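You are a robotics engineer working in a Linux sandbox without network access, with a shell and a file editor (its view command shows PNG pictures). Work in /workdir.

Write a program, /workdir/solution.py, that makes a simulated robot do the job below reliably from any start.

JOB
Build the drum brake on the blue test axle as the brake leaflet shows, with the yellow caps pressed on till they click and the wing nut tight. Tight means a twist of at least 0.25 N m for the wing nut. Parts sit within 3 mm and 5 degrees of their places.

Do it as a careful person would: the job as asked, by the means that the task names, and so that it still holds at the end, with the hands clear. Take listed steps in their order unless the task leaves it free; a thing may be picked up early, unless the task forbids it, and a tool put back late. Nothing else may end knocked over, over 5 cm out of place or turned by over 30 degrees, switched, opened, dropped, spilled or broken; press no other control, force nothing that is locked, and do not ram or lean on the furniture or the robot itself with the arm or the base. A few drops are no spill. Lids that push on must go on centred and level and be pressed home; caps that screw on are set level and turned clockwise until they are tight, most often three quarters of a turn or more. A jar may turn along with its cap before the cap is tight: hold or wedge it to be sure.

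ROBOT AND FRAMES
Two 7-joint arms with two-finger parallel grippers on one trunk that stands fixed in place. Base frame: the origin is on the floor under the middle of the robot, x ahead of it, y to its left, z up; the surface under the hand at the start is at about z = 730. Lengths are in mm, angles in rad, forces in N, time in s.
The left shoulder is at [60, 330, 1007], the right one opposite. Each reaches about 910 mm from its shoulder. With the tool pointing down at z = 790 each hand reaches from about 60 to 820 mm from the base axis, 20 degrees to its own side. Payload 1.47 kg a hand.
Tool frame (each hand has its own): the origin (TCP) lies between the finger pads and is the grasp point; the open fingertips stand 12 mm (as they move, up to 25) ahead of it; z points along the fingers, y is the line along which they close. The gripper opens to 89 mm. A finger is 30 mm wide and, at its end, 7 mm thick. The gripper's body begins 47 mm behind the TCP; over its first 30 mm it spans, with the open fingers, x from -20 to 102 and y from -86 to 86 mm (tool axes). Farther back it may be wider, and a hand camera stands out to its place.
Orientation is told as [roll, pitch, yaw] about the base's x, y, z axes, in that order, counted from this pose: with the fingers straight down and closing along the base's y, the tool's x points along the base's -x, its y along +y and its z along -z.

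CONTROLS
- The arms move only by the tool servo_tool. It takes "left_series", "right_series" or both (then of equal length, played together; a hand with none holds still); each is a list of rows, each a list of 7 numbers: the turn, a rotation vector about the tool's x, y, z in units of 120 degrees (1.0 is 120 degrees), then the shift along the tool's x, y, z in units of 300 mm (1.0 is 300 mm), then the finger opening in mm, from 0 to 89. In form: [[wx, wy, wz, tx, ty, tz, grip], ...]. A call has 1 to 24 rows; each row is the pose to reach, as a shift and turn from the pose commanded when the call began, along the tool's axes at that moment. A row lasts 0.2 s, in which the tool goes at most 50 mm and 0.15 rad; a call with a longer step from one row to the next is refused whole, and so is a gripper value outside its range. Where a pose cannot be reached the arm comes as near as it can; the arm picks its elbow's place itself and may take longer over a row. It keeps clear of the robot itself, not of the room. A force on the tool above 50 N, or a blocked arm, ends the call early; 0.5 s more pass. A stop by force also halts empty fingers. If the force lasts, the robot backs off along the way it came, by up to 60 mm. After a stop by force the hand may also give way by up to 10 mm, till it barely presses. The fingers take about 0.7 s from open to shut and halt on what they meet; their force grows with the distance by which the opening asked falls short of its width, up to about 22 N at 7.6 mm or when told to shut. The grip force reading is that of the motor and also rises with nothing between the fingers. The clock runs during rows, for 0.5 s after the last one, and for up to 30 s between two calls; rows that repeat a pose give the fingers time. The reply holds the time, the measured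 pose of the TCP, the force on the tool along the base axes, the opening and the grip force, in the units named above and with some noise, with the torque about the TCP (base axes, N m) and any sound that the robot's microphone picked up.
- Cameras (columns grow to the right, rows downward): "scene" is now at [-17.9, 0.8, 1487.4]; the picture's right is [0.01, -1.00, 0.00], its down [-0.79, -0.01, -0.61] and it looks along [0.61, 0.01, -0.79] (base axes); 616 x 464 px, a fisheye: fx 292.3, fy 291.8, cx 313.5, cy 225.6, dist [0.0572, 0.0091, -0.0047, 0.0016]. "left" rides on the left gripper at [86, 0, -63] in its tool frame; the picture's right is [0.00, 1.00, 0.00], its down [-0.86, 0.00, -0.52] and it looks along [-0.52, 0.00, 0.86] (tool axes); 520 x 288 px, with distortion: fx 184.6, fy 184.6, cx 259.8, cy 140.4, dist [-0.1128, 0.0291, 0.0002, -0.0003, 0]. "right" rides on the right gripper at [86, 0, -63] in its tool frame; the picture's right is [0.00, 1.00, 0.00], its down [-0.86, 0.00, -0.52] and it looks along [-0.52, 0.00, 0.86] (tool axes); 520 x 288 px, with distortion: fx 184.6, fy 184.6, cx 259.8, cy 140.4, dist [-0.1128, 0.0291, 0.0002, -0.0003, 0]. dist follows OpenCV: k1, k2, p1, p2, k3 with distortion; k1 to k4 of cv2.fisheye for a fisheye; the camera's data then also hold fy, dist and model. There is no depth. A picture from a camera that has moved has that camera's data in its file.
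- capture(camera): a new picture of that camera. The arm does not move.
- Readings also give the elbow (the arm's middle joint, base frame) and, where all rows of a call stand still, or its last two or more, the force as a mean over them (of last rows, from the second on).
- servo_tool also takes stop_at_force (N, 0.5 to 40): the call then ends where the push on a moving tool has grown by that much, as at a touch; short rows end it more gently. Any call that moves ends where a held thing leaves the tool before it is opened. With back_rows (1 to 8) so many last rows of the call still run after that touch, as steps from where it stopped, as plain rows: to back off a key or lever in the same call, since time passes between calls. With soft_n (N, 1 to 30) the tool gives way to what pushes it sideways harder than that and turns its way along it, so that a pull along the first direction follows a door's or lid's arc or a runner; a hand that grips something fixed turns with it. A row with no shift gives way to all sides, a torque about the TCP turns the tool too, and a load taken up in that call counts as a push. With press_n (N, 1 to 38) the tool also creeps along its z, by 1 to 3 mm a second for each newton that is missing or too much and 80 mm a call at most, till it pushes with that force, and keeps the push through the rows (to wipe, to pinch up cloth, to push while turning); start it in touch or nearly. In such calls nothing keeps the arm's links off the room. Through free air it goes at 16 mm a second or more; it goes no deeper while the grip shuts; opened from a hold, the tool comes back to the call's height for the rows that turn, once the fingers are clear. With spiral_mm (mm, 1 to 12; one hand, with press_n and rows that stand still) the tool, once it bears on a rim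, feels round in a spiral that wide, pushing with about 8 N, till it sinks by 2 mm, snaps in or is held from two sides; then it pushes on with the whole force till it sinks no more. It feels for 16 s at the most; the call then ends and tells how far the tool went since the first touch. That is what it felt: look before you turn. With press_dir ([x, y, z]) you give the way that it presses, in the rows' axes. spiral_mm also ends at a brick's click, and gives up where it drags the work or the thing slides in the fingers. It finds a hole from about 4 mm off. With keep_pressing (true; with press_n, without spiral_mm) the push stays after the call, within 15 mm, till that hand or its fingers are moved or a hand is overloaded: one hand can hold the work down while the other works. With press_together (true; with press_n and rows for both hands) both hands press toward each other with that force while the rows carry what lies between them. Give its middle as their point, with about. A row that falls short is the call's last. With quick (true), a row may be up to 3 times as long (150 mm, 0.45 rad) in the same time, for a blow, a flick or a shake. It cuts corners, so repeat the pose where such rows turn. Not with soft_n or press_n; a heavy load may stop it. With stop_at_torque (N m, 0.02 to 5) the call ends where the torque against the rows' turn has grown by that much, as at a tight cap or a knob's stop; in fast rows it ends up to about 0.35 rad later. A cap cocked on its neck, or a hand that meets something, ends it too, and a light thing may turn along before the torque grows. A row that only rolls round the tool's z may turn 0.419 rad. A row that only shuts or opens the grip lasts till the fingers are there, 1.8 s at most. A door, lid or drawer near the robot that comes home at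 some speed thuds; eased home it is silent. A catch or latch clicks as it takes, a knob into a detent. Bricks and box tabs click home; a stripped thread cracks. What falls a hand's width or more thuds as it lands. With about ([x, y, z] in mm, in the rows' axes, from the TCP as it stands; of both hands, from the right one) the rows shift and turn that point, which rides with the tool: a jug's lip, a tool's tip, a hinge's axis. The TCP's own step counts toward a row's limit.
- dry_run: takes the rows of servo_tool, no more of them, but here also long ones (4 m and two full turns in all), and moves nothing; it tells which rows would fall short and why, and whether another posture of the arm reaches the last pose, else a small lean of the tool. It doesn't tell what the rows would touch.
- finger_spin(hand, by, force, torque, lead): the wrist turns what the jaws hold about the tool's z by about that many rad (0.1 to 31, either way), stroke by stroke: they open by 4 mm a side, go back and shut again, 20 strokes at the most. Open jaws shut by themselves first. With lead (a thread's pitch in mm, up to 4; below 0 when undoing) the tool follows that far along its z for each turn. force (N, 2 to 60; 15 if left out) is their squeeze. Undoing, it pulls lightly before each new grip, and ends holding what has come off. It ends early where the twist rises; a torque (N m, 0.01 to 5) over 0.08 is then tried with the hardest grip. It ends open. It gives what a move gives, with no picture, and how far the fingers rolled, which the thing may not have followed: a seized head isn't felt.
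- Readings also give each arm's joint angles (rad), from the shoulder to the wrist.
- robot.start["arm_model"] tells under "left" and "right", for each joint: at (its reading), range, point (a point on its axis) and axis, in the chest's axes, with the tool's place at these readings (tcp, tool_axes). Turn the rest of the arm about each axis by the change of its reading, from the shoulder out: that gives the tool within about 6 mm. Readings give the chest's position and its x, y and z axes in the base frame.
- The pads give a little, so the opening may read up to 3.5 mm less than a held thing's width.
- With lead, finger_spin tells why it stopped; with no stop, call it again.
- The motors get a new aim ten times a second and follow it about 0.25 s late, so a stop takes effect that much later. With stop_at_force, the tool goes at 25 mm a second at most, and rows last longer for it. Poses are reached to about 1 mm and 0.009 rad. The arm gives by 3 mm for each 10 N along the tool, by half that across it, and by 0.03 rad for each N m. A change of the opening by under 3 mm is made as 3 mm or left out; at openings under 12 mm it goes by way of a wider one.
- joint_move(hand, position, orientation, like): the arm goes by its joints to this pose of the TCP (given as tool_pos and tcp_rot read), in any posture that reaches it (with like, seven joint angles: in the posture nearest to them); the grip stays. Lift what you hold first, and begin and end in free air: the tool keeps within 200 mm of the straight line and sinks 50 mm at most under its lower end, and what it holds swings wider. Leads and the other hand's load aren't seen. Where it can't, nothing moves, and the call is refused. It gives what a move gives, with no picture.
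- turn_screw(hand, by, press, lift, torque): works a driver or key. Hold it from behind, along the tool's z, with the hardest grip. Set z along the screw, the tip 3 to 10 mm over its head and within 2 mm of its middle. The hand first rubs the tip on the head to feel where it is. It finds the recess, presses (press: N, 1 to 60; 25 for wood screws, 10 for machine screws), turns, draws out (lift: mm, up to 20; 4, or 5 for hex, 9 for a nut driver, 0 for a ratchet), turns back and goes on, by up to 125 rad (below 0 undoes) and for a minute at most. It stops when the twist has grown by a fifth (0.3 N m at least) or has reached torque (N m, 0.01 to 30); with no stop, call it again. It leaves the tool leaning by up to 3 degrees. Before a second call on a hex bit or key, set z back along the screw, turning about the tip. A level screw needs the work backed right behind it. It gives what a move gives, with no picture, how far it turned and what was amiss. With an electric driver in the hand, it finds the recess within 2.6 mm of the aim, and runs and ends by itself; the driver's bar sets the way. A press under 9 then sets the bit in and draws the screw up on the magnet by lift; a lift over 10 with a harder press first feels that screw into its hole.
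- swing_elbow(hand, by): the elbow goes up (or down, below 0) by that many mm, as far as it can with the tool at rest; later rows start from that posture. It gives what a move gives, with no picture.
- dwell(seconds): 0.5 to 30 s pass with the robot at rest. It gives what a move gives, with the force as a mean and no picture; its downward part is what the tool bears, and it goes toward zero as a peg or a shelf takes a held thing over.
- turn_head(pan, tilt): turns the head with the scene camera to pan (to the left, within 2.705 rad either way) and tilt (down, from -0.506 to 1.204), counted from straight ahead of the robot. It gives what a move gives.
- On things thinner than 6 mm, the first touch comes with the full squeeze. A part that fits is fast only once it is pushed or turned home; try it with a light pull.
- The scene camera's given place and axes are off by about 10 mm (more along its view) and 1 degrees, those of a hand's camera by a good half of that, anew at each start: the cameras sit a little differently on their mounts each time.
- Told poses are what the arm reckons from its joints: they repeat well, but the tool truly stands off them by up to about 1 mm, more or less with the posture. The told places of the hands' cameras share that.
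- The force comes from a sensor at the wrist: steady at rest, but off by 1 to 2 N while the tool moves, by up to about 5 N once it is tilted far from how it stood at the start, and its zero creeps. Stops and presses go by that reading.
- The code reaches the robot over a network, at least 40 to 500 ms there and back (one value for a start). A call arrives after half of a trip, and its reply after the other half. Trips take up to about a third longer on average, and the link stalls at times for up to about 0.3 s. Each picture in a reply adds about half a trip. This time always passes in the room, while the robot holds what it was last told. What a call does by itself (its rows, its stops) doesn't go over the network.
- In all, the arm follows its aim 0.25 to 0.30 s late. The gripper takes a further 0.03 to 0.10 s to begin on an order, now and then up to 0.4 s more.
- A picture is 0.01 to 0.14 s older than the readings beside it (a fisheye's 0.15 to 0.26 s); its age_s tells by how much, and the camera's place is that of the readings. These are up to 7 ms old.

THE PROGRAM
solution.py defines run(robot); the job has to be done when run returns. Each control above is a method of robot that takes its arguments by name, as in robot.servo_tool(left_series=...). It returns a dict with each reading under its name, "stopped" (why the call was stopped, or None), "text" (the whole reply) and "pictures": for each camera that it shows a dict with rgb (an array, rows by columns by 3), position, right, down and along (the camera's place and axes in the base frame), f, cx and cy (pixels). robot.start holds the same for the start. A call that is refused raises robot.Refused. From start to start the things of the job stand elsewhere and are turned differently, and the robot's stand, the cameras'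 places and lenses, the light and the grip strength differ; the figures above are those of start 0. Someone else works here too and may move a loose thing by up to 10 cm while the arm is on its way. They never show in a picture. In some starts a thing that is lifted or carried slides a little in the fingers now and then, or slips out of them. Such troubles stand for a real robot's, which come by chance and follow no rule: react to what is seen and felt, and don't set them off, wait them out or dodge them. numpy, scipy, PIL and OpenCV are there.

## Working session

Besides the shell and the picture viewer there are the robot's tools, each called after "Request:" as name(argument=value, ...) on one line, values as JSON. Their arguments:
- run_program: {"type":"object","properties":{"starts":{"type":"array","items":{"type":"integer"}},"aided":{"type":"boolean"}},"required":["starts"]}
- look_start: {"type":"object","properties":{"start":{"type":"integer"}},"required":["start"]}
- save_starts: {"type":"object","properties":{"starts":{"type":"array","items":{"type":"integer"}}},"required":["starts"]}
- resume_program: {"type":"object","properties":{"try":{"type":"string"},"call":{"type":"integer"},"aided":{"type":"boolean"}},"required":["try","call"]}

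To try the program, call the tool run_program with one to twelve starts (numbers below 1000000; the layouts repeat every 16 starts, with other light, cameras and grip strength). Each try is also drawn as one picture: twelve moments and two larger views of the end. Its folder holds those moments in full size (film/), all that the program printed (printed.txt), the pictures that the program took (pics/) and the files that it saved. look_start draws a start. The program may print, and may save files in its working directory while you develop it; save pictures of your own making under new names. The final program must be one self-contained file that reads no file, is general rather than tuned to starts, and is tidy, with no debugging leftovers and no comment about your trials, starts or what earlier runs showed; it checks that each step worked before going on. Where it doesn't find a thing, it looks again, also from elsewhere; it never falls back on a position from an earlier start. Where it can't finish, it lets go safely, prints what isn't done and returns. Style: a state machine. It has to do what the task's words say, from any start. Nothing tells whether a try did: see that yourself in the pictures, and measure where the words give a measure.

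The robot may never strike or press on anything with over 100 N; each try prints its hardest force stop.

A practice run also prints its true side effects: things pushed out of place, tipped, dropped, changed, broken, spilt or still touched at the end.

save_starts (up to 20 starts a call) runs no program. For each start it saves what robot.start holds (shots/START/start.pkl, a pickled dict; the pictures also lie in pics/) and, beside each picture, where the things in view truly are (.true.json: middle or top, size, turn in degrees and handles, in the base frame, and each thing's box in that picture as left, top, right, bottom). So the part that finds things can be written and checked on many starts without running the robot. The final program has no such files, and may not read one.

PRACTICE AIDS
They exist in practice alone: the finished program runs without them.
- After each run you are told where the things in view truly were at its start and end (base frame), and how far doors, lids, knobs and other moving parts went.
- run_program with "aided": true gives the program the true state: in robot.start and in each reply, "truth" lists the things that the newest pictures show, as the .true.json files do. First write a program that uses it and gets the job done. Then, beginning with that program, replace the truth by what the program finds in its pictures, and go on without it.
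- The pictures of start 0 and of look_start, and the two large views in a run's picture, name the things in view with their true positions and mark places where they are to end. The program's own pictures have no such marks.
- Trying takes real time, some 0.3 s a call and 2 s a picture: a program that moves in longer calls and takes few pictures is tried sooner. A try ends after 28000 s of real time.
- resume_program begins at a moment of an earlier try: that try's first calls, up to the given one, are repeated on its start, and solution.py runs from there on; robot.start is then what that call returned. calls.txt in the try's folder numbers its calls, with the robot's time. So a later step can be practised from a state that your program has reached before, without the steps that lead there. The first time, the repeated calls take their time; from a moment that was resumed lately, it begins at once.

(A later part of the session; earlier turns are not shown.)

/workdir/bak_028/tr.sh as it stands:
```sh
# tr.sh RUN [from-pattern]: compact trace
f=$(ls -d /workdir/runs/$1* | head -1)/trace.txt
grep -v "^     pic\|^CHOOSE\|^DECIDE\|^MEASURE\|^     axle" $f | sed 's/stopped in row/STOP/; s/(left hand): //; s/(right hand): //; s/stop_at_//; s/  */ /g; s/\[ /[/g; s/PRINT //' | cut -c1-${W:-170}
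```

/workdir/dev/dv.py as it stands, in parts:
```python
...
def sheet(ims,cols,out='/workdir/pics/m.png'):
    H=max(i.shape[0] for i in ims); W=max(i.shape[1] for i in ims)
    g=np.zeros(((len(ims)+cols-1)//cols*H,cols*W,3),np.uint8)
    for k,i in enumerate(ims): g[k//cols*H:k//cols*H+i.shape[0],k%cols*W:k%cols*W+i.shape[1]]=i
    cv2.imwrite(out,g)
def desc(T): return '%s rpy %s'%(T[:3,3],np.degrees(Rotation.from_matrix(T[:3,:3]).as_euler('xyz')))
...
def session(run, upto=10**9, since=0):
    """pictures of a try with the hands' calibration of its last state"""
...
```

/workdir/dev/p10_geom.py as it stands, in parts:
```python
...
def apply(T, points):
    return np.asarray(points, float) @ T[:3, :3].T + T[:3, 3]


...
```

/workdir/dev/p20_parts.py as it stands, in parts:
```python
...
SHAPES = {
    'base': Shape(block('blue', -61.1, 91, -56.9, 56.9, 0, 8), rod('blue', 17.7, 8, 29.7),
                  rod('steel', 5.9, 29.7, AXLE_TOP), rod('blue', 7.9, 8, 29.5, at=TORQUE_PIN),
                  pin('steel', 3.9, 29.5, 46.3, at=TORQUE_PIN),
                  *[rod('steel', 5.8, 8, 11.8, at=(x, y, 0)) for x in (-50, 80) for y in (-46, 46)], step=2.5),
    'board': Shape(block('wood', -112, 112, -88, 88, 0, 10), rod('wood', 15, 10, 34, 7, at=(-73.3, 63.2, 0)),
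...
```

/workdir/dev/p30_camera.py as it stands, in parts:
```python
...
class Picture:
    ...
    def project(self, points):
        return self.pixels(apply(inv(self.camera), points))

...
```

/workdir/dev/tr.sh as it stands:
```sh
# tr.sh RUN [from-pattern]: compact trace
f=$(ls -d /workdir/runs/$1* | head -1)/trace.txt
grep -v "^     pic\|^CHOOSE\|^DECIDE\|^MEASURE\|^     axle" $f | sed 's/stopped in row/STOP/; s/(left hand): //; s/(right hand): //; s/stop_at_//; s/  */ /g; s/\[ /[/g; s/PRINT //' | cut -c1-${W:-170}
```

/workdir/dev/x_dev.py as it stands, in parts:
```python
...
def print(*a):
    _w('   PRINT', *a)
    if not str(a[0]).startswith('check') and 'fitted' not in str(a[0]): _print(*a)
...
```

```bash
cd /workdir/dev && sh tr.sh 031_start262 | grep -v "^ #\|^ cloud" | cut -c1-170 | sed -n '150,215p'; cat dv.py mont.py t15.py
```

```text
 plan right cost 8.52 w 14.6 open 23.6 24.6 fall 0.0 tool [0. -16.2 -13.1][180. -67.5 -90. ] goal [376.8 18.2 740.5][-112.9 -0. -149.9]
PICK #806 t1102 cpu182 cap [0.58 0.26 0.16]
 held w 14.7 grasp err [-0.03 -0.15 0.04 -0.01 0. 0. ]
EXTRACT #823 t1126 cpu182 cap 
SET_DOWN #823 t1126 cpu182 cap 
 check held cap [0.78 125.25] 0 [0.82 0.39 0.28 0.81 0.72] [0.08 0.12 0.1 0. 0.04 0. ]
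INSPECT #833 t1138 cpu182 cap 
 near cap score 1075 match 0.88 moved 20.4 [384.1 4.5 742.7][-180. -0. 180.]
 plan right cost 8.53 w 14.6 open 23.6 24.6 fall 0.0 tool [0. -16.2 -13.1][180. -67.5 -90. ] goal [384.9 14.2 740.5][-112.9 -0. -150. ]
PICK #842 t1150 cpu185 cap [1.37 0.35 -0.52]
 held w 14.7 grasp err [-0.52 0.04 -0.53 0. 0.01 0. ]
EXTRACT #863 t1179 cpu186 cap 
SET_DOWN #863 t1179 cpu186 cap 
 check held cap [0.77 121.48] 0 [0.81 0.38 0.24 0.79 0.72] [0.05 -0.1 0.08 -0. 0.06 -0. ]
INSPECT #873 t1192 cpu186 cap 
 near cap score 898 match 0.75 moved 9.1 [381. 19.6 738.1][176.3 89.5 114.6]
 plan right cost 3.66 w 14.6 open 28.6 24.6 fall 0.0 tool [-19.2 0. 23.1][0. -22.5 -0. ] goal None
PICK #892 t1212 cpu187 cap [1.15 0.89 -0.79]
 pick: the fingers met something
RECOVER #909 t1233 cpu187 cap [0.7 0.74 -0.41]
INSPECT #913 t1240 cpu187 cap 
 near cap score 860 match 0.72 moved 1.4 [380.8 19.3 738.7][168. 89.4 110. ]
 plan right cost 4.22 w 14.6 open 28.6 24.6 fall 0.0 tool [-19.2 0. 23.1][0. -22.5 -0. ] goal None
PICK #932 t1260 cpu189 cap [0.83 0.74 -0.25]
 pick: the fingers met something
RECOVER #949 t1282 cpu189 cap [0.11 0.72 0.23]
INSPECT #953 t1288 cpu189 cap 
 near cap score 861 match 0.71 moved 1.3 [380.7 19.3 738.5][170.1 89.4 112.5]
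 plan right cost 4.77 w 14.6 open 28.6 24.6 fall 0.0 tool [-19.2 0. 23.1][0. -22.5 -0. ] goal None
PICK #972 t1309 cpu191 cap [0.42 0.74 0.33]
 pick: the fingers met something
RECOVER #989 t1330 cpu191 cap [-0.69 1.26 1.06]
INSPECT #994 t1341 cpu191 cap 
 near cap score 858 match 0.72 moved 1.5 [380.8 19.4 738.5][76.3 89.7 16.1]
 plan right cost 5.31 w 14.6 open 28.6 24.6 fall 0.0 tool [-19.2 0. 23.1][0. -22.5 -0. ] goal None
PICK #1013 t1361 cpu193 cap [0.36 0.76 0.42]
 pick: the fingers met something
RECOVER #1033 t1386 cpu193 cap [-0.81 1.44 1.13]
INSPECT #1038 t1397 cpu193 cap 
 near cap score 838 match 0.70 moved 1.3 [380.8 19.5 738.3][69.7 89.8 10.4]
 plan right cost 5.86 w 14.6 open 28.6 24.6 fall 0.0 tool [-19.2 0. 23.1][0. -22.5 -0. ] goal None
PICK #1057 t1417 cpu195 cap [0.36 0.77 0.42]
 pick: the fingers met something
RECOVER #1075 t1440 cpu195 cap [-0.8 1.44 1.13]
INSPECT #1080 t1450 cpu195 cap 
 near cap score 884 match 0.75 moved 1.3 [380.7 19.5 738.6][174.4 88.8 115.4]
 plan right cost 6.43 w 14.6 open 28.6 24.6 fall 0.0 tool [-19.2 0. 23.1][0. -22.5 -0. ] goal None
PICK #1099 t1471 cpu196 cap [0.35 0.76 0.43]
 pick: the fingers met something
RECOVER #1117 t1493 cpu197 cap [-0.81 1.44 1.13]
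INSPECT #1122 t1504 cpu197 cap 
 near cap score 880 match 0.72 moved 1.3 [380.7 19.5 738.3][56.3 89.7 -3. ]
 plan right cost 6.85 w 14.6 open 18.6 24.6 fall 0.0 tool [-18.5 -5. 23.1][0. -22.5 15. ] goal None
PICK #1141 t1524 cpu198 cap [0.36 0.76 0.42]
 pick: the fingers met something
RECOVER #1157 t1545 cpu198 cap [-0.9 1.51 1.14]
INSPECT #1162 t1556 cpu199 cap 
 near cap score 858 match 0.72 moved 1.6 [380.8 19.3 738.7][145. 89.8 85.1]
 plan right cost 6.96 w 14.6 open 18.6 24.6 fall 0.0 tool [-18.5 5. 23.1][0. -22.5 -15. ] goal None
PICK #1181 t1577 cpu200 cap [0.35 0.77 0.43]
 pick: the fingers met something
RECOVER #1196 t1595 cpu200 cap [-0.7 1.37 1.11]
INSPECT #1201 t1606 cpu200 cap 
 near cap score 840 match 0.70 moved 1.2 [380.8 19.4 738.3][13.6 89.8 -46. ]
 plan right cost 7.25 w 14.6 open 28.6 24.6 fall 0.0 tool [-19.2 0. 23.1][0. -22.5 -0. ] goal None
PICK #1220 t1626 cpu202 cap [0.36 0.77 0.42]
# development helpers on top of the real modules
import json,glob,sys,os,time
sys.path.insert(0,'/workdir/dev')
_src=''.join(open(f).read() for f in sorted(glob.glob('/workdir/dev/p[0-9][0-9]_*.py')))
exec(compile(_src,'sol','exec'))
np.set_printoptions(precision=2,suppress=True,linewidth=200)
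class FakeHand:
    def __init__(s,side='right',mount=None): s.side=side; s.mount=np.eye(4) if mount is None else np.array(mount); s.width=89
def load(f,hand,opening=89):
    d=json.load(open(f[:-4]+'.json')); d['rgb']=cv2.imread(f)[...,::-1]
    if hand: hand.width=opening
    p=Picture(d,hand); p.name=f.split('/')[-1][:-4]; p.raw=d['rgb']; return p
def pics(run,hand,*ns,opening=89): return [load(glob.glob(f'/workdir/runs/{run}*/pics/{n:03d}_*.png')[0],hand,opening) for n in ns]
def show(p,things=(),sc=3,size=None,others=(),mask=False,crop=True):
    uvs=[p.project(apply(T,p.outline(s,T,others)[0])) for s,T in things]; al=np.vstack(uvs) if uvs else np.zeros((0,2))
    lo,hi=np.array([0,0]),p.size
    if crop and len(al): lo=np.clip(al.min(0)-12,0,p.size-20).astype(int); hi=np.clip(al.max(0)+12,lo+10,p.size).astype(int)
    if size: sc=min(size[0]/(hi[0]-lo[0]),size[1]/(hi[1]-lo[1]))
    im=(255*(p.raw[...,::-1]/255)**0.8).astype(np.uint8)
    if mask: im[~p.unmasked]=im[~p.unmasked]//2+np.array([90,0,90],np.uint8)
    im=cv2.resize(im[lo[1]:hi[1],lo[0]:hi[0]],None,fx=sc,fy=sc,interpolation=cv2.INTER_CUBIC)
    for uv,c in zip(uvs,[(0,255,0),(255,255,0),(255,0,255),(0,128,255)]*9):
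        for u in (uv-lo+0.5)*sc-0.5: cv2.circle(im,(int(u[0]*16),int(u[1]*16)),int(min(13,6*sc)),c,-1,cv2.LINE_AA,4)
    cv2.putText(im,p.name,(4,14),0,0.45,(255,255,255),1); return im
def sheet(ims,cols,out='/workdir/pics/m.png'):
    H=max(i.shape[0] for i in ims); W=max(i.shape[1] for i in ims)
    g=np.zeros(((len(ims)+cols-1)//cols*H,cols*W,3),np.uint8)
    for k,i in enumerate(ims): g[k//cols*H:k//cols*H+i.shape[0],k%cols*W:k%cols*W+i.shape[1]]=i
    cv2.imwrite(out,g)
def desc(T): return '%s rpy %s'%(T[:3,3],np.degrees(Rotation.from_matrix(T[:3,:3]).as_euler('xyz')))
import pickle
def loadlog(run):
    log=pickle.load(open(glob.glob(f'/workdir/runs/{run}*/log.pkl')[0],'rb'))
    H={'left':FakeHand('left'),'right':FakeHand('right'),None:None}; out=[]
    for k,(tag,side,w,d) in enumerate(log):
        h=H[side]
        if h: h.width=w
        p=Picture(d,h); p.name=f'{k}{side[0] if side else "s"}'; p.raw=d['rgb']; p.tag=tag; p.side=side; out.append(p)
    return H,out
NAMES={'backing plate':'plate','brake cam':'cam','leading shoe':'leading shoe','trailing shoe':'trailing shoe','return spring':'spring','link plate':'link','axle sleeve':'sleeve','brake drum':'drum','axle washer':'washer','pin cap':'cap','wing nut':'nut','brake parts board':'board'}
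def truth(k):
    out={}
    for f in glob.glob(f'/workdir/shots/{k%16}/pics/*.true.json'):
        d=json.load(open(f))
        for t in (d if isinstance(d,list) else d.get('things',d)):
            if t['name'] in NAMES: out[(t['name'],tuple(t['centre']))]=t
    res=[]
    for t in out.values():
        kind=NAMES[t['name']]; R=rz(rad(t['yaw'])); res.append((kind,pose(np.array(t['centre'])-R@SHAPES[kind].middle,R),t))
    return res
def calibrated(run):
    H,P=loadlog(run); f='/workdir/dev/cache_%s.pkl'%run
    if os.path.exists(f): c=pickle.load(open(f,'rb'))
    else:
        near=blue_patches(P[0])[0][0][:3,3]; c={}
        for s in ('left','right'):
            A=calibrate(H[s],[p for p in P if p.side==s and p.tag=='calib'],near); c[s]=(A,H[s].mount,H[s].wood)
        pickle.dump(c,open(f,'wb'))
    for s in c: H[s].axle,H[s].mount,H[s].wood=c[s]
    return H,P[1:]
def session(run, upto=10**9, since=0):
    """pictures of a try with the hands' calibration of its last state"""
    d=glob.glob(f'/workdir/runs/{run}*')[0]; S=pickle.load(open(d+'/states.pkl','rb')); last=S['states'][-1]
    H={s:FakeHand(s,v[0]) for s,v in zip(('left','right'),last['hands'])}
    for h,v in zip(H.values(),last['hands']): h.wood=v[1]
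    files=[f for f in sorted(glob.glob(d+'/pics/*.png'),key=lambda f:int(f.split('/')[-1].split('_')[0])) if 'scene' not in f and '/000_' not in f]
    P=[]
    for f,(n,side,w) in zip(files,S['pics']):
        if since<=n<=upto: p=load(f,H[side],w); p.number=n; p.side=side; P.append(p)
    g=Ground.__new__(Ground); g.__dict__.update(S['ground'] or {})
    return S['states'],H,P,g
import sys, cv2, numpy as np
out=sys.argv[1]; cols=int(sys.argv[2]); sc=float(sys.argv[3]); fs=sys.argv[4:]
ims=[]
for f in fs:
    im=cv2.imread(f); im=cv2.resize(im,None,fx=sc,fy=sc,interpolation=cv2.INTER_CUBIC if sc>1 else cv2.INTER_AREA)
    cv2.putText(im,f.split('/')[-1][:-4],(4,14),0,0.45,(0,255,0),1)
    ims.append(im)
H=max(i.shape[0] for i in ims); W=max(i.shape[1] for i in ims)
rows=(len(ims)+cols-1)//cols
g=np.zeros((rows*H,cols*W,3),np.uint8)
for k,i in enumerate(ims): g[k//cols*H:k//cols*H+i.shape[0],k%cols*W:k%cols*W+i.shape[1]]=i
cv2.imwrite(out,g)
# planning from a stored state: t15.py RUN [state index]
from dv import *
class FakeRobot:
    start={f'{s}_{k}':v for s in('left','right') for k,v in dict(tool_pos=[300,0,1000],tcp_rot=[0,0,0],wrist_force=[0,0,0],ft_torque=[0,0,0],gripper_width=89).items()}|{'left_joint angles':[0]*7,'right_joint angles':[0]*7}
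def job(run,k=-1):
    S=pickle.load(open(glob.glob(f'/workdir/runs/{run}*')[0]+'/states.pkl','rb')); c=S['states'][k]
    j=Job(FakeRobot()); j.axle,j.board=c['axle'],c['board']
    for p,v in zip(j.parts,c['parts']): p.T=v[1]
    j.done=[j.parts[k] for k in c.get('done', [k for k, v in enumerate(c['parts']) if v[2]])]; j.part=None if c['part'] is None else j.parts[c['part']]
    j.ground=Ground.__new__(Ground); j.ground.__dict__.update(S['ground']); return j
def tell(p,part):
    if not p: return 'None'
    return '%s cost %.2f w %.1f open %.1f fall %.1f lean %.0f -> %s'%(p.hand.side,p.cost,p.grasp.width,p.opening,p.fall,np.degrees(lean(part.T@p.grasp.tool)),'seat' if p.goal is None else desc(p.goal)+' tilt %.0f lean %.0f'%(np.degrees(tilt(p.goal)),np.degrees(lean(p.goal@p.grasp.tool))))
if __name__=='__main__':
    j=job(sys.argv[1]); part=j.part
    for it in range(4):
        t=time.time(); pl=Planner(part,[(h,0) for h in j.hands],j.obstacles(part),[]); p=pl.to_seat(j.step,j.seat_of(j.step)) or pl.to_table(j.free_spots(part,part.middle))
        print(desc(part.T),tell(p,part),'%.1fs'%(time.time()-t))
        if not p or p.goal is None: break
        R=part.kind.levelled(p.goal[:3,:3]); part.T=pose(np.r_[apply(p.goal,part.shape.middle)[:2],TABLE+part.kind.depth(R)]-R@part.shape.middle,R)
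```

```bash
cd /workdir/dev && sh tr.sh 031_start260 | grep -v "^ #\|^ cloud\|^EXTRACT\|check held\|held w" | cut -c1-170 | sed -n '1,200p'
```

```text
FIND_BASE #0 t0 cpu0 
SURVEY #6 t9 cpu0 
INSPECT #104 t135 cpu56 plate 
 near plate score 41943 match 0.75 moved 1.8 [453.5 198.1 728.6][0. -0. 128.8]
 plan left cost 0.56 w 27.6 open 41.6 37.6 fall 1.6 tool [0. 0. 31.9][0. 0. 22.5] goal None
PICK #126 t203 cpu58 plate [0.95 0.74 -0.59]
INSERT #143 t229 cpu58 plate 
INSPECT #155 t255 cpu59 plate 
 near plate score 34775 match 0.79 moved 0.7 [610. 1. 760.1][0. -0. -90.3]
CHECK #164 t269 cpu61 plate 
 check plate [-0.29 0.11 0.11 -0. 0. -0.01]
 plate fitted
INSPECT #164 t269 cpu61 cam 
 near cam score 1518 match 0.69 moved 1.1 [725. -263.1 739.9][0. 0. 96.4]
 plan right cost 0.07 w 7.6 open 21.6 17.6 fall 0.0 tool [0. 0. 54.9][0. 0. 90.] goal None
PICK #185 t305 cpu63 cam [0.54 0.64 0.02]
INSERT #205 t332 cpu64 cam 
INSPECT #217 t353 cpu64 cam 
 near cam score 574 match 0.76 moved 1.1 [567.4 1.7 745.5][0. 0. 88.9]
CHECK #226 t366 cpu65 cam 
 check cam [-0.38 -0.28 0.92 0. 0. 3.13]
 cam fitted
INSPECT #226 t366 cpu65 leading shoe 
 near leading shoe score 11959 match 0.74 moved 0.2 [410.5 -258.6 730.5][0. -0. 1.]
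 plan right cost 0.68 w 9.7 open 23.7 15.7 fall 0.3 tool [50.1 0. 39.9][0. 0. -90.] goal None
PICK #246 t398 cpu68 leading shoe [1.02 0.87 -0.76]
INSERT #263 t422 cpu68 leading shoe 
INSPECT #277 t446 cpu69 leading shoe 
 near leading shoe score 5362 match 0.78 moved 1.0 [610.1 1.8 764.9][-0. -0. -90.4]
CHECK #286 t461 cpu70 leading shoe 
 check leading shoe [-0.66 0.34 0.05 -0. 0. 0. ]
 leading shoe fitted
INSPECT #286 t461 cpu70 trailing shoe 
 near trailing shoe score 12957 match 0.80 moved 1.1 [460.9 -134.8 730.3][-0. 0. -117.]
 plan right cost 0.50 w 9.7 open 23.7 15.7 fall 0.3 tool [-50.1 0. 39.9][0. 0. -90.] goal None
PICK #305 t491 cpu73 trailing shoe [1. 0.87 -0.74]
INSERT #322 t513 cpu74 trailing shoe 
INSPECT #335 t536 cpu74 trailing shoe 
 near trailing shoe score 4114 match 0.80 moved 0.8 [610. 1.7 765. ][-0. 0. -90.]
CHECK #344 t552 cpu75 trailing shoe 
 check trailing shoe [-0.72 0.22 0.58 -0. 0. -0. ]
 trailing shoe fitted
CLOSE_SHOES #344 t552 cpu75 trailing shoe 
 check pinch 73.1 [-1.6 -1.5 0.5]
INSPECT #351 t567 cpu75 spring 
 near spring score 3168 match 0.85 moved 0.7 [731.5 75. 735.5][-0. 0. -2.1]
 plan left cost 1.68 w 9.4 open 23.4 19.4 fall 0.0 tool [-14. 0. 21.3][0. 0. 180.] goal [582. 144.6 734.6][-0. 0. -2.1]
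PICK #362 t587 cpu78 spring [0.46 0.66 -0.21]
SET_DOWN #380 t613 cpu78 spring 
INSPECT #390 t627 cpu78 spring 
 near spring score 2807 match 0.78 moved 1.2 [582.9 144.5 735.2][-0. 0. -1.8]
 plan left cost 1.73 w 79 open 89.0 89.0 fall 10.5 tool [0. 0. 12.3][0. 0. -90.] goal None
 posts [array([31.82, -22.21]), array([-34.2 , -21.39])]
PICK #409 t657 cpu82 spring [0.94 0.76 -0.58]
INSERT #426 t683 cpu83 spring 
INSPECT #439 t702 cpu83 spring 
 near spring score 1254 match 0.63 moved 4.8 [589.5 3. 781.2][0. -0. 93.1]
MAKE_ROOM #448 t717 cpu92 spring 
INSPECT #448 t717 cpu92 spring 
 near spring score 1610 match 0.78 moved 8.3 [588.6 1.9 784. ][17. 6.2 90.6]
MAKE_ROOM #457 t739 cpu100 spring 
TAKE_BACK #457 t739 cpu100 
 taking back: trailing shoe
INSPECT #457 t739 cpu100 trailing shoe 
 near trailing shoe score 3520 match 0.81 moved 1.0 [610.6 0.8 765. ][0. 0. -90.]
 plan left cost 1.96 w 9.7 open 15.7 19.7 fall 0.0 tool [-50.1 0. 39.9][0. 0. -90.] goal [545.2 127.4 730. ][-0. 0. -90.]
PICK #466 t766 cpu108 trailing shoe [1.01 0.74 -0.72]
SET_DOWN #485 t801 cpu108 trailing shoe 
INSPECT #494 t814 cpu108 spring 
 near spring score 2194 match 0.79 moved 21.7 [584.7 9.8 769.5][-0. 0. -75.8]
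 plan left cost 7.58 w 9.4 open 13.4 19.4 fall 0.9 tool [-29.5 0. 18.3][0. 67.5 180. ] goal [478. -55.4 734.6][-0. 0. -75.8]
PICK #503 t830 cpu116 spring [0.6 0.6 -0.09]
 pick: the fingers met something
RECOVER #519 t861 cpu116 spring [-0.12 0.68 0.41]
INSPECT #523 t869 cpu116 spring 
 near spring score 2192 match 0.76 moved 0.8 [584.7 10.3 769.5][-0. -0. -75.6]
 plan left cost 8.13 w 9.4 open 13.4 19.4 fall 0.9 tool [-29.5 0. 18.3][0. 67.5 180. ] goal [478. -55.4 734.6][-0. 0. -75.6]
PICK #532 t885 cpu124 spring [-0.57 0.66 1.01]
SET_DOWN #550 t920 cpu124 spring 
AUDIT #560 t937 cpu125 spring 
 near cam score 319 match 0.80 moved 1.5 [567.5 0.4 745.4][0. 0. 89.1]
 check audit cam 0.633703847592349 645.9421142100298 0.7995547893646944
INSPECT #572 t958 cpu129 trailing shoe 
 near trailing shoe score 12542 match 0.79 moved 1.7 [545.6 127.8 729.9][-0. 0. -90.3]
 plan left cost 0.62 w 9.7 open 23.7 15.7 fall 0.3 tool [-50.1 0. 39.9][0. 0. -90.] goal None
PICK #591 t991 cpu131 trailing shoe [0.27 0.76 0.39]
INSERT #608 t1013 cpu132 trailing shoe 
INSPECT #622 t1036 cpu132 trailing shoe 
 near trailing shoe score 3951 match 0.80 moved 2.0 [609.4 1.9 764.1][0. 0. -90.7]
CHECK #631 t1051 cpu133 trailing shoe 
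 check trailing shoe [-1. 0.15 -0.3 -0. 0. -0.01]
 trailing shoe fitted
CLOSE_SHOES #631 t1051 cpu133 trailing shoe 
 check pinch 73.1 [-1.4 -1.6 0.6]
INSPECT #638 t1066 cpu133 spring 
 near spring score 2647 match 0.76 moved 1.7 [478. -54.5 735.7][-0. 0. -75.4]
 plan right cost 1.60 w 79 open 89.0 89.0 fall 10.5 tool [0. 0. 12.3][0. 0. -90.] goal None
 posts [array([32.17, -22.06]), array([-34.3 , -21.57])]
PICK #659 t1099 cpu136 spring [3.02 -1. -2.06]
INSERT #676 t1122 cpu136 spring 
INSPECT #690 t1141 cpu136 spring 
 near spring score 1347 match 0.76 moved 2.0 [588.7 1.6 780.4][-0. -0. -88.8]
CHECK #701 t1162 cpu137 spring 
 check spring [-0.13 0.74 0.42 -0. -0. 0.03]
 spring fitted
INSPECT #701 t1162 cpu137 spring 
 near spring score 2669 match 0.75 moved 0.4 [641.2 -285. 745.3][0. -0. 153.8]
 plan right cost 1.76 w 79 open 89.0 89.0 fall 10.5 tool [0. 0. 12.3][0. 0. 90.] goal None
 posts [array([33.04, 21.89]), array([-34.37, 22.51])]
PICK #722 t1196 cpu140 spring [3.06 -1.11 -1.99]
INSERT #740 t1221 cpu140 spring 
INSPECT #749 t1235 cpu141 spring 
 near spring score 1480 match 0.81 moved 1.3 [632.6 1.2 780.3][-0. 0. -89.1]
CHECK #760 t1256 cpu142 spring 
 check spring [0.01 0.62 0.24 -0. 0. 0.02]
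 spring fitted
INSPECT #760 t1256 cpu142 link 
 near link score 1599 match 0.66 moved 0.8 [660.2 -209.3 748.1][0. -0. 90.5]
 plan right cost 1.35 w 43 open 57 53 fall 0.0 tool [0. 0. 24.][0. 0. 90.] goal None
PICK #781 t1292 cpu144 link [3.05 -1.28 -1.75]
INSERT #798 t1314 cpu144 link 
INSPECT #808 t1330 cpu145 link 
 dry: right hand would fall short: row 1, 2 (row 1: joint 1 at its end (1 is at the shoulder); short by 12.0 mm and 0.0 rad; another posture of the arm reaches the last p
 near link score 675 match 0.62 moved 0.9 [652.7 1.2 786.6][-1.8 -0.3 90.1]
CHECK #820 t1353 cpu146 link 
 check link [-0.1 0.36 -0.3 0.01 -0.05 3.14]
 link fitted
INSPECT #820 t1353 cpu146 cap 
 near cap score 846 match 0.68 moved 0.7 [518.2 -249.3 730.1][-0. 0. 0.]
 plan right cost 0.07 w 14.6 open 28.6 24.6 fall 0.0 tool [0. 0. 27.6][0. 0. -135.] goal None
PICK #839 t1382 cpu149 cap [0.41 0.82 0.19]
INSERT #856 t1406 cpu149 cap 
PRESS #861 t1415 cpu149 cap 
INSPECT #866 t1424 cpu149 cap 
 near cap score 578 match 0.60 moved 1.1 [651.4 -11.8 790.4][-0. 0. -0.3]
CHECK #877 t1442 cpu150 cap 
 check cap [-0.25 -0.55 0.47 0. 0. 1.56]
 cap fitted
INSPECT #877 t1442 cpu150 cap 
 near cap score 938 match 0.75 moved 0.2 [534.6 -368.8 730. ][-0. 0. 0.2]
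 plan right cost 0.25 w 14.6 open 28.6 24.6 fall 0.0 tool [0. 0. 27.6][0. 0. 45.] goal None
PICK #897 t1477 cpu154 cap [0.75 0.8 -0.36]
INSERT #916 t1504 cpu154 cap 
PRESS #922 t1516 cpu154 cap 
INSPECT #927 t1526 cpu154 cap 
 near cap score 588 match 0.58 moved 1.0 [651.3 13.6 790.5][-0. 0. -14.7]
CHECK #938 t1542 cpu155 cap 
 check cap [0.99 -0.33 0.56 -0. 0. 1.31]
 cap fitted
INSPECT #938 t1542 cpu155 sleeve 
 near sleeve score 1387 match 0.75 moved 0.5 [780.3 -294.7 729.9][-0. 0. 0.9]
 plan right cost 0.79 w 21.8 open 35.8 31.8 fall 0.0 tool [-4.4 0.8 42.6][0. 11.2 170. ] goal None
PICK #957 t1574 cpu160 sleeve [0.55 0.55 0.01]
INSERT #977 t1602 cpu160 sleeve 
INSPECT #990 t1627 cpu160 sleeve 
 near sleeve score 491 match 0.73 moved 0.9 [610.3 1. 775.4][-0. 0. 0.8]
CHECK #999 t1641 cpu161 sleeve 
 check sleeve [-0.54 0.82 -0.33 -0. 0. 1.58]
 sleeve fitted
INSPECT #999 t1641 cpu161 drum 
 near drum score 19241 match 0.73 moved 1.4 [682.3 245.2 730. ][0. -0. 26.3]
 plan left cost 0.04 w 29.8 open 43.8 39.8 fall 0.0 tool [0. 0. 64.8][0. 0. 180.] goal None
PICK #1020 t1677 cpu163 drum [0.64 0.74 -0.15]
INSERT #1039 t1702 cpu164 drum 
INSPECT #1052 t1727 cpu165 drum 
 near drum score 20171 match 0.79 moved 13.9 [609.9 0.4 769.9][-0. -0. 41.9]
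 plan left cost 0.03 w 29.8 open 43.8 39.8 fall 0.0 tool [0. 0. 64.8][0. 0. 126.] goal None
PICK #1071 t1758 cpu168 drum [0.67 0.74 -0.2 ]
INSERT #1092 t1787 cpu169 drum 
INSPECT #1105 t1808 cpu170 drum 
 near drum score 17395 match 0.69 moved 5.6 [610.1 1.3 769.5][0. -0. 58.4]
 plan left cost 0.01 w 29.8 open 43.8 39.8 fall 0.0 tool [0. 0. 64.8][0. 0. 90.] goal None
PICK #1124 t1836 cpu172 drum [0.54 0.73 0. ]
INSERT #1142 t1860 cpu173 drum 
INSPECT #1154 t1880 cpu174 drum 
 near drum score 19077 match 0.77 moved 1.5 [610.2 0.6 769.8][0. -0. 54.9]
CHECK #1163 t1897 cpu175 drum 
 check drum [0.02 0.16 0.09 0. 0. 2.53]
 drum fitted
AUDIT #1163 t1897 cpu175 drum 
INSPECT #1163 t1897 cpu175 washer 
 near washer score 1974 match 0.73 moved 0.2 [659.8 -146.2 748. ][-0. 0. 14.3]
 plan right cost 0.43 w 29.6 open 43.6 39.6 fall 0.8 tool [0. 0. 23.8][0. 0. -165.] goal None
PICK #1186 t1939 cpu178 washer [0.49 0.74 0.08]
INSERT #1203 t1961 cpu178 washer 
LOSE #1205 t1965 cpu178 washer 
 the washer slipped out
SEARCH #1206 t1966 cpu178 washer 
 check axle search washer (np.float64(31.856989078707848), np.float64(0.3179000358166254), array([641.81, -30.1 , 802.92]))
AUDIT #1230 t2004 cpu181 washer 
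SEARCH #1230 t2004 cpu181 
SEARCH #1304 t2097 cpu189 
 check axle search washer (np.float64(66.88093509111931), np.float64(0.32756896711635747), array([643.22, -31.02, 801.57]))
SEARCH #1331 t2154 cpu192 
 taking back: drum
INSPECT #1331 t2154 cpu192 drum 
 near drum score 19749 match 0.77 moved 1.4 [610.2 0.3 769.7][-0. 0. -89.1]
 plan left cost 1.08 w 29.8 open 43.8 39.8 fall 0.0 tool [0. 0. 64.8][0. 0. -0.] goal [566. 168.6 730. ][-0. 0. -89.1]
PICK #1340 t2173 cpu196 drum [0.36 0.66 0.27]
SET_DOWN #1360 t2208 cpu196 drum 
```

```bash
cd /workdir/dev && sh tr.sh 031_start260 | grep -v "^ #\|^ cloud" | cut -c1-170 | awk '/^INSPECT #999/{p=1} p' | grep "check held drum" ; sh tr.sh 031_start260 | grep -v "^ #\|^ cloud\|^EXTRACT" | cut -c1-170 | awk '/^SET_DOWN #1360/{p=1} p'; sh tr.sh 031_start262 | awk '/^PICK #892/{p=1} /^INSPECT #913/{p=0} p'
```

```text
 check held drum [0.46 2025.74] 0 [0.67 0.34 0.29 0.24 0.36 0.57 0.56 0.55 0.55] [-1.05 -0.55 0.53 0. -0. 0. ]
 check held drum [0.52 1906.9 ] 0 [0.59 0.39 0.28 0.27 0.28 0.6 0.58 0.58 0.59] [0.4 -0.22 0.24 0. -0. 0.01]
 check held drum [0.62 2017.08] 0 [0.71 0.5 0.29 0.26 0.33 0.59 0.57 0.57 0.59] [0.26 -0.33 -0.03 -0. 0. -0.01]
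 check held drum [0.49 1923.09] 6 [0.57 0.38 0.26 0.26 0.23 0.58 0.65 0.58 0.57] [0.42 -0.24 0.2 -0. -0. -0.1 ]
SET_DOWN #1360 t2208 cpu196 drum 
 check held drum [0.49 1923.09] 6 [0.57 0.38 0.26 0.26 0.23 0.58 0.65 0.58 0.57] [0.42 -0.24 0.2 -0. -0. -0.1 ]
SEARCH #1370 t2224 cpu197 drum 
AUDIT #1382 t2242 cpu199 drum 
INSPECT #1382 t2242 cpu199 washer 
 near washer score 1622 match 0.82 moved 0.6 [634.2 -31.3 786.8][-0. 0. -0.]
 plan left cost 2.62 w 29.6 open 43.6 39.6 fall 0.2 tool [-2.8 -10.6 25.1][0. 0. 75.] goal [498. -43.4 730. ][-0. 0. -0.]
PICK #1391 t2259 cpu225 washer [0.82 1. -0.51]
 pick: STOP 3 the held thing left the tool; the commanded pose is now the measured one
RECOVER #1409 t2314 cpu226 washer [0.51 0.93 0.11]
AUDIT #1413 t2323 cpu226 washer 
INSPECT #1413 t2323 cpu226 washer 
 near washer score 1339 match 0.72 moved 19.0 [622.1 -23.3 779.6][-3.7 -32.5 0.5]
MAKE_ROOM #1422 t2340 cpu275 washer 
INSPECT #1422 t2340 cpu275 washer 
 near washer score 1193 match 0.72 moved 1.2 [621.4 -23.6 778.8][-3.5 -32.1 -0.3]
MAKE_ROOM #1431 t2384 cpu322 washer 
TAKE_BACK #1431 t2384 cpu322 
 taking back: sleeve
INSPECT #1431 t2384 cpu322 sleeve 
 near sleeve score 629 match 0.82 moved 1.0 [609.7 1. 774.8][-0. -0. -90.4]
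 plan left cost 0.90 w 21.8 open 35.8 31.8 fall 0.0 tool [0. 0. 43.1][0. 0. 110.] goal [490. 28.6 730. ][-0. 0. -90.4]
PICK #1440 t2429 cpu331 sleeve [0.7 0.47 -0.02]
 held w 22.0 grasp err [0.2 0.05 -0.53 0. -0. -0. ]
SET_DOWN #1458 t2468 cpu332 sleeve 
 check held sleeve [0.53 197.29] 0 [0.79 0.3 0.21 0.44 0.78] [0.01 0.72 0.07 0. -0.01 0. ]
INSPECT #1468 t2483 cpu332 washer 
 near washer score 1587 match 0.79 moved 1.4 [622. -23.3 779.8][-3.5 -33.3 0.2]
MAKE_ROOM #1477 t2499 cpu380 washer 
INSPECT #1477 t2499 cpu380 washer 
 near washer score 1111 match 0.71 moved 0.8 [621.6 -23.7 779.2][-3.7 -33.1 0.2]
MAKE_ROOM #1486 t2543 cpu419 washer 
TAKE_BACK #1486 t2543 cpu419 
GIVE_UP #1486 t2543 cpu419 
 not done: sleeve, drum, washer, nut
FINISH #1486 t2543 cpu419 
PICK #892 t1212 cpu187 cap [1.15 0.89 -0.79]
 #909 {'force': 4} 5 [150.5 -66.5 30.9] F [-0.6 -0.3 1.6] M [-180. -90. -70.] w 28.3 STOP 3 the force 
 pick: the fingers met something
RECOVER #909 t1233 cpu187 cap [0.7 0.74 -0.41]
```

```bash
cd /workdir/dev && sh tr.sh 031_start261 | grep -v "^ #\|^ cloud\|^EXTRACT\|check held\|held w\|^CHECK\|fitted" | cut -c1-150 | awk '/^CLOSE_SHOES/{p=1} p' | head -90
```

```text
CLOSE_SHOES #431 t626 cpu103 trailing shoe 
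 check pinch 73.3 [0.1 0.2 0.1]
INSPECT #439 t639 cpu103 spring 
 near spring score 3371 match 0.88 moved 0.5 [381.8 13.9 735.4][0. 0. 8.6]
 plan right cost 1.75 w 79 open 89.0 89.0 fall 10.5 tool [0. 0. 12.3][0. 0. -90.] goal None
 posts [array([32.25, -21.85]), array([-33.45, -21.41])]
PICK #458 t662 cpu107 spring [1.01 0.36 -0.48]
INSERT #476 t685 cpu107 spring 
INSPECT #484 t695 cpu108 spring 
 near spring score 1803 match 0.82 moved 10.2 [487.8 -50.5 784.8][18.2 -7.2 -91.4]
MAKE_ROOM #493 t708 cpu117 spring 
INSPECT #493 t708 cpu117 spring 
 near spring score 1818 match 0.80 moved 3.4 [488. -50.4 785.4][8.1 6.7 88.9]
MAKE_ROOM #502 t730 cpu128 spring 
TAKE_BACK #502 t730 cpu128 
 taking back: trailing shoe
INSPECT #502 t730 cpu128 trailing shoe 
 near trailing shoe score 3609 match 0.86 moved 0.5 [510.9 -50.3 765.2][0. 0. -90.]
 plan right cost 2.50 w 9.7 open 15.7 19.7 fall 0.0 tool [-50.1 0. 39.9][0. 0. -90.] goal [407.8 156.4 730. ][-0. 0. -60.]
PICK #511 t752 cpu134 trailing shoe [0.47 0.35 0.13]
SET_DOWN #529 t782 cpu134 trailing shoe 
INSPECT #539 t796 cpu135 spring 
 near spring score 2371 match 0.88 moved 22.7 [482.8 -41.4 771. ][0. -0. 106.7]
 plan right cost 6.55 w 9.4 open 15.4 19.4 fall 0.9 tool [29.5 0. 18.3][0. 67.5 0. ] goal [377.8 6. 734.6][0. 0. 136.7]
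PICK #548 t809 cpu140 spring [0.54 0.26 0.02]
SET_DOWN #567 t843 cpu140 spring 
AUDIT #576 t855 cpu140 spring 
 near cam score 242 match 0.63 moved 1.9 [468.4 -48.1 746.1][0.5 2.2 -92.3]
 check audit cam 0.5954141150166282 661.6241365050714 0.6255811014407615
 taking back: leading shoe
INSPECT #588 t872 cpu147 leading shoe 
 near leading shoe score 5441 match 0.80 moved 0.7 [508.4 -54. 765.6][-0. -0. -84.8]
 plan right cost 1.66 w 9.7 open 18.7 19.7 fall 3.1 tool [50.1 -4.5 39.5][0. 11.2 -90. ] goal None
PICK #607 t902 cpu151 leading shoe [1.02 0.25 -0.44]
INSERT #626 t925 cpu151 leading shoe 
INSPECT #642 t945 cpu151 leading shoe 
 near leading shoe score 5720 match 0.80 moved 1.2 [509.9 -50.3 765.5][-0. -0. -89.3]
 check leading shoe [0.37 0.16 0.1 -0. 0. 0.01]
AUDIT #651 t960 cpu152 leading shoe 
 near cam score 348 match 0.78 moved 0.8 [467.9 -50. 745.7][-0. 0. -90.6]
 check audit cam 0.6927331862893317 679.5996529257459 0.7840667407527634
INSPECT #663 t978 cpu157 trailing shoe 
 near trailing shoe score 13085 match 0.83 moved 1.2 [408.3 156.9 730.4][-0. 0. -60.]
 plan left cost 0.48 w 9.7 open 23.7 15.7 fall 0.3 tool [-50.1 0. 39.9][0. 0. -90.] goal None
PICK #685 t1014 cpu159 trailing shoe [1.18 0.62 -0.61]
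INSERT #705 t1036 cpu159 trailing shoe 
INSPECT #718 t1056 cpu160 trailing shoe 
 near trailing shoe score 4341 match 0.83 moved 0.8 [509.4 -51. 764.5][0. 0. -89.8]
 check trailing shoe [0.33 0.02 -0.13 -0. 0. -0. ]
CLOSE_SHOES #727 t1069 cpu161 trailing shoe 
 check pinch 73.3 [-0.5 0.2 0.4]
INSPECT #734 t1081 cpu161 spring 
 near spring score 2994 match 0.81 moved 21.8 [376.9 8.2 735.6][0. -0. 130.3]
 plan left cost 1.67 w 79 open 89.0 89.0 fall 10.5 tool [0. 0. 12.3][0. 0. 90.] goal None
 posts [array([33.48, -21.82]), array([-32.48, -22.07])]
PICK #753 t1102 cpu164 spring [0.88 0.52 -0.21]
INSERT #770 t1122 cpu164 spring 
INSPECT #780 t1133 cpu164 spring 
 near spring score 1492 match 0.77 moved 1.3 [488.4 -50.8 779.9][0. -0. 90.5]
 check spring [-0.12 0.52 0.28 -0. -0. -3.13]
INSPECT #791 t1151 cpu166 spring 
 near spring score 3166 match 0.83 moved 1.1 [300.4 -175.4 735.6][0. -0. 93.4]
 plan right cost 1.58 w 79 open 89.0 89.0 fall 10.5 tool [0. 0. 12.3][0. 0. 90.] goal None
 posts [array([34.09, 22.15]), array([-33.33, 21.97])]
PICK #810 t1176 cpu169 spring [-0.1 0.5 0.73]
INSERT #827 t1196 cpu170 spring 
INSPECT #836 t1208 cpu170 spring 
 near spring score 1697 match 0.82 moved 0.8 [532.3 -50.2 780.5][0. -0. 90.5]
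 check spring [-0.27 0.5 0.79 -0. -0. -3.14]
INSPECT #845 t1221 cpu171 link 
 near link score 1686 match 0.72 moved 0.6 [512.7 -274.9 747.8][0. 0. 87.8]
 plan right cost 1.74 w 43 open 49 53 fall 0.9 tool [0. 0. 22.7][0. 0. 90.] goal None
PICK #864 t1245 cpu173 link [-0.27 0.64 0.95]
INSERT #881 t1264 cpu173 link 
INSPECT #892 t1279 cpu173 link 
 near link score 762 match 0.70 moved 0.8 [552.8 -50.3 787.3][0. -0. 89.7]
 check link [-0.27 0.92 0.17 -0. -0. -3.14]
INSPECT #901 t1294 cpu174 cap 
 near cap score 998 match 0.71 moved 17.9 [612.5 -54.9 739.8][-180. -0. 179.9]
 plan right cost 9.64 w 14.6 open 28.6 24.6 fall 1.2 tool [-4.2 -4.2 -16.6][180. 0. 45.] goal [393.1 -48.7 741.4][-134.1 35.7 -134.6]
PICK #913 t1317 cpu180 cap [0.72 0.91 -0.31]
SET_DOWN #932 t1344 cpu180 cap 
INSPECT #942 t1360 cpu180 cap 
 near cap score -661 match 0.19 moved 1.3 [393.1 -49. 743. ][-139.2 37.1 -133.3]
SEARCH #951 t1371 cpu181 cap 
INSPECT #963 t1389 cpu182 cap 
 near cap score 1144 match 0.86 moved 1.0 [380.7 -45.3 742.3][-180. -0. 179.9]
 plan right cost 8.43 w 14.6 open 23.6 24.6 fall 0.0 tool [11.4 11.4 -13.1][180. -67.5 45. ] goal [399.3 -51.3 740.5][120.9 -40.6 173.7]
PICK #972 t1403 cpu185 cap [0.04 0.26 0.63]
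SET_DOWN #990 t1432 cpu185 cap 
```

```bash
cd /workdir/dev && cat > t16.py <<'E'
from dv import *
ims=[]
for run,a,b in (('031_start261',901,913),('031_start261',963,972),('031_start262',694,706),('031_start262',873,882)):
    S,H,P,g=session(run,b,a)
    st=[s for s in S if s['call']>=b-1 and s['state']=='decide'][0]
    T=st['parts'][st['part']][1]; print(desc(T),len(P))
    for p in P[:3]:
        uv=p.project(apply(T,SHAPES['cap'].middle)).astype(int)
        im=p.raw[uv[1]-22:uv[1]+22,uv[0]-22:uv[0]+22,::-1]
        ims.append(cv2.resize(im,None,fx=6,fy=6,interpolation=cv2.INTER_CUBIC))
sheet(ims,3)
E
timeout 100 python3 t16.py; sh tr.sh 031_start261 | grep -v "^ #\|^ cloud\|^EXTRACT\|check held\|held w\|^CHECK\|fitted" | cut -c1-150 | awk '/^SET_DOWN #990/{p=1} p' | head -60
```

```text
[612.49 -54.86 739.81] rpy [-180.     -0.    179.88] 4
[380.68 -45.29 742.34] rpy [-180.     -0.    179.94] 4
[578.44 -92.92 749.72] rpy [-180.     -0.   -165.56] 4
[381.02  19.62 738.14] rpy [176.28  89.46 114.65] 3
SET_DOWN #990 t1432 cpu185 cap 
INSPECT #1000 t1445 cpu185 cap 
 near cap score 1191 match 0.89 moved 20.9 [395. -36.6 742.6][180. -0. -179.9]
 plan right cost 8.39 w 14.6 open 23.6 24.6 fall 0.0 tool [11.4 11.4 -13.1][180. -67.5 45. ] goal [399.3 -43.3 740.5][120.9 -40.6 173.8]
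PICK #1009 t1458 cpu189 cap [-0.01 0.3 0.66]
SET_DOWN #1027 t1488 cpu189 cap 
INSPECT #1037 t1501 cpu189 cap 
 near cap score 675 match 0.57 moved 26.3 [390.7 -21.9 742.6][-173.1 67.9 134.7]
 plan right cost 5.04 w 14.6 open 28.6 24.6 fall 1.2 tool [-22.8 0. 7.1][180. 78.8 0. ] goal [394.7 -24.6 734.1][-0. 34.4 -23.8]
PICK #1046 t1513 cpu194 cap [0.04 0.22 0.65]
SET_DOWN #1064 t1543 cpu194 cap 
INSPECT #1074 t1558 cpu194 cap 
 near cap score 864 match 0.74 moved 9.6 [390. -23.1 737.5][2.1 87.1 -19.3]
 plan right cost 3.83 w 14.6 open 28.6 24.6 fall 0.2 tool [-20.5 0. 15.7][-0. -78.8 -0. ] goal [394.5 -26.5 734.1][-0. 34.4 8.7]
PICK #1083 t1573 cpu199 cap [0.56 0.27 0.29]
SET_DOWN #1100 t1596 cpu200 cap 
INSPECT #1110 t1611 cpu200 cap 
 near cap score 964 match 0.73 moved 9.1 [394.2 -26.6 730.5][0. 0. 14.3]
 plan right cost 0.00 w 14.6 open 28.6 24.6 fall 0.0 tool [0. 0. 27.6][0. 0. -15.] goal None
PICK #1130 t1638 cpu204 cap [0.63 0.36 -0.1 ]
INSERT #1147 t1656 cpu204 cap 
PRESS #1152 t1665 cpu204 cap 
INSPECT #1157 t1673 cpu204 cap 
 near cap score 632 match 0.63 moved 1.8 [551.3 -62.4 791.4][-0. 0. -0.2]
 check cap [-0.81 -1.09 1.07 -0. 0. 1.57]
INSPECT #1166 t1684 cpu205 cap 
 near cap score 917 match 0.72 moved 1.1 [309.4 -268.8 730.9][-0. 0. -0.2]
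 plan right cost 0.14 w 14.6 open 28.6 24.6 fall 0.0 tool [0. 0. 27.6][0. 0. 60.] goal None
PICK #1186 t1714 cpu208 cap [2.84 -0.63 -2.17]
INSERT #1204 t1734 cpu209 cap 
PRESS #1212 t1746 cpu209 cap 
INSPECT #1217 t1755 cpu209 cap 
 near cap score 618 match 0.59 moved 1.3 [551.6 -37.1 791.1][-0. 0. -14.1]
 check cap [0.09 -0.29 1.04 -0. 0. 1.32]
INSPECT #1226 t1767 cpu210 sleeve 
 near sleeve score 1384 match 0.74 moved 1.3 [442. 69.9 729.7][-0. 0. 1.]
 plan left cost 0.01 w 21.8 open 35.8 31.8 fall 0.0 tool [0. 0. 37.][0. 0. 10.] goal None
PICK #1248 t1804 cpu215 sleeve [0.77 0.49 -0.07]
INSERT #1267 t1825 cpu215 sleeve 
INSPECT #1278 t1843 cpu215 sleeve 
 near sleeve score 680 match 0.84 moved 0.5 [510.2 -50.2 775.4][0. 0. -15.5]
 check sleeve [-0.2 0.43 -0.22 -0. 0. 1.3 ]
INSPECT #1289 t1860 cpu216 drum 
 near drum score 21315 match 0.75 moved 0.1 [540.9 122.5 730.4][0. 0. 52.9]
 plan left cost 0.04 w 29.8 open 43.8 39.8 fall 0.0 tool [0. 0. 64.8][0. 0. -36.] goal None
PICK #1311 t1894 cpu219 drum [0.51 0.51 0.25]
INSERT #1329 t1913 cpu219 drum 
INSPECT #1343 t1934 cpu220 drum 
 near drum score 21241 match 0.81 moved 4.0 [509.8 -50.4 769.8][0. -0. 50.4]
 plan right cost 0.01 w 29.8 open 43.8 39.8 fall 0.0 tool [0. 0. 64.8][0. 0. -144.] goal None
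PICK #1364 t1962 cpu223 drum [0.39 0.37 0.2 ]
INSERT #1383 t1982 cpu224 drum 
INSPECT #1396 t2001 cpu225 drum 
 near drum score 20885 match 0.81 moved 0.8 [509.2 -50.2 769.8][0. -0. 54.2]
 check drum [-0.43 -0.74 0.03 -0. 0. 2.52]
AUDIT #1405 t2014 cpu226 drum 
INSPECT #1405 t2014 cpu226 washer 
 near washer score 2016 match 0.79 moved 0.9 [514.8 -212.2 749.1][-0. 0. -14.3]
 plan right cost 0.43 w 29.6 open 43.6 39.6 fall 0.8 tool [0. 0. 23.8][0. 0. -150.] goal None
PICK #1424 t2041 cpu230 washer [0.77 0.37 -0.24]
```

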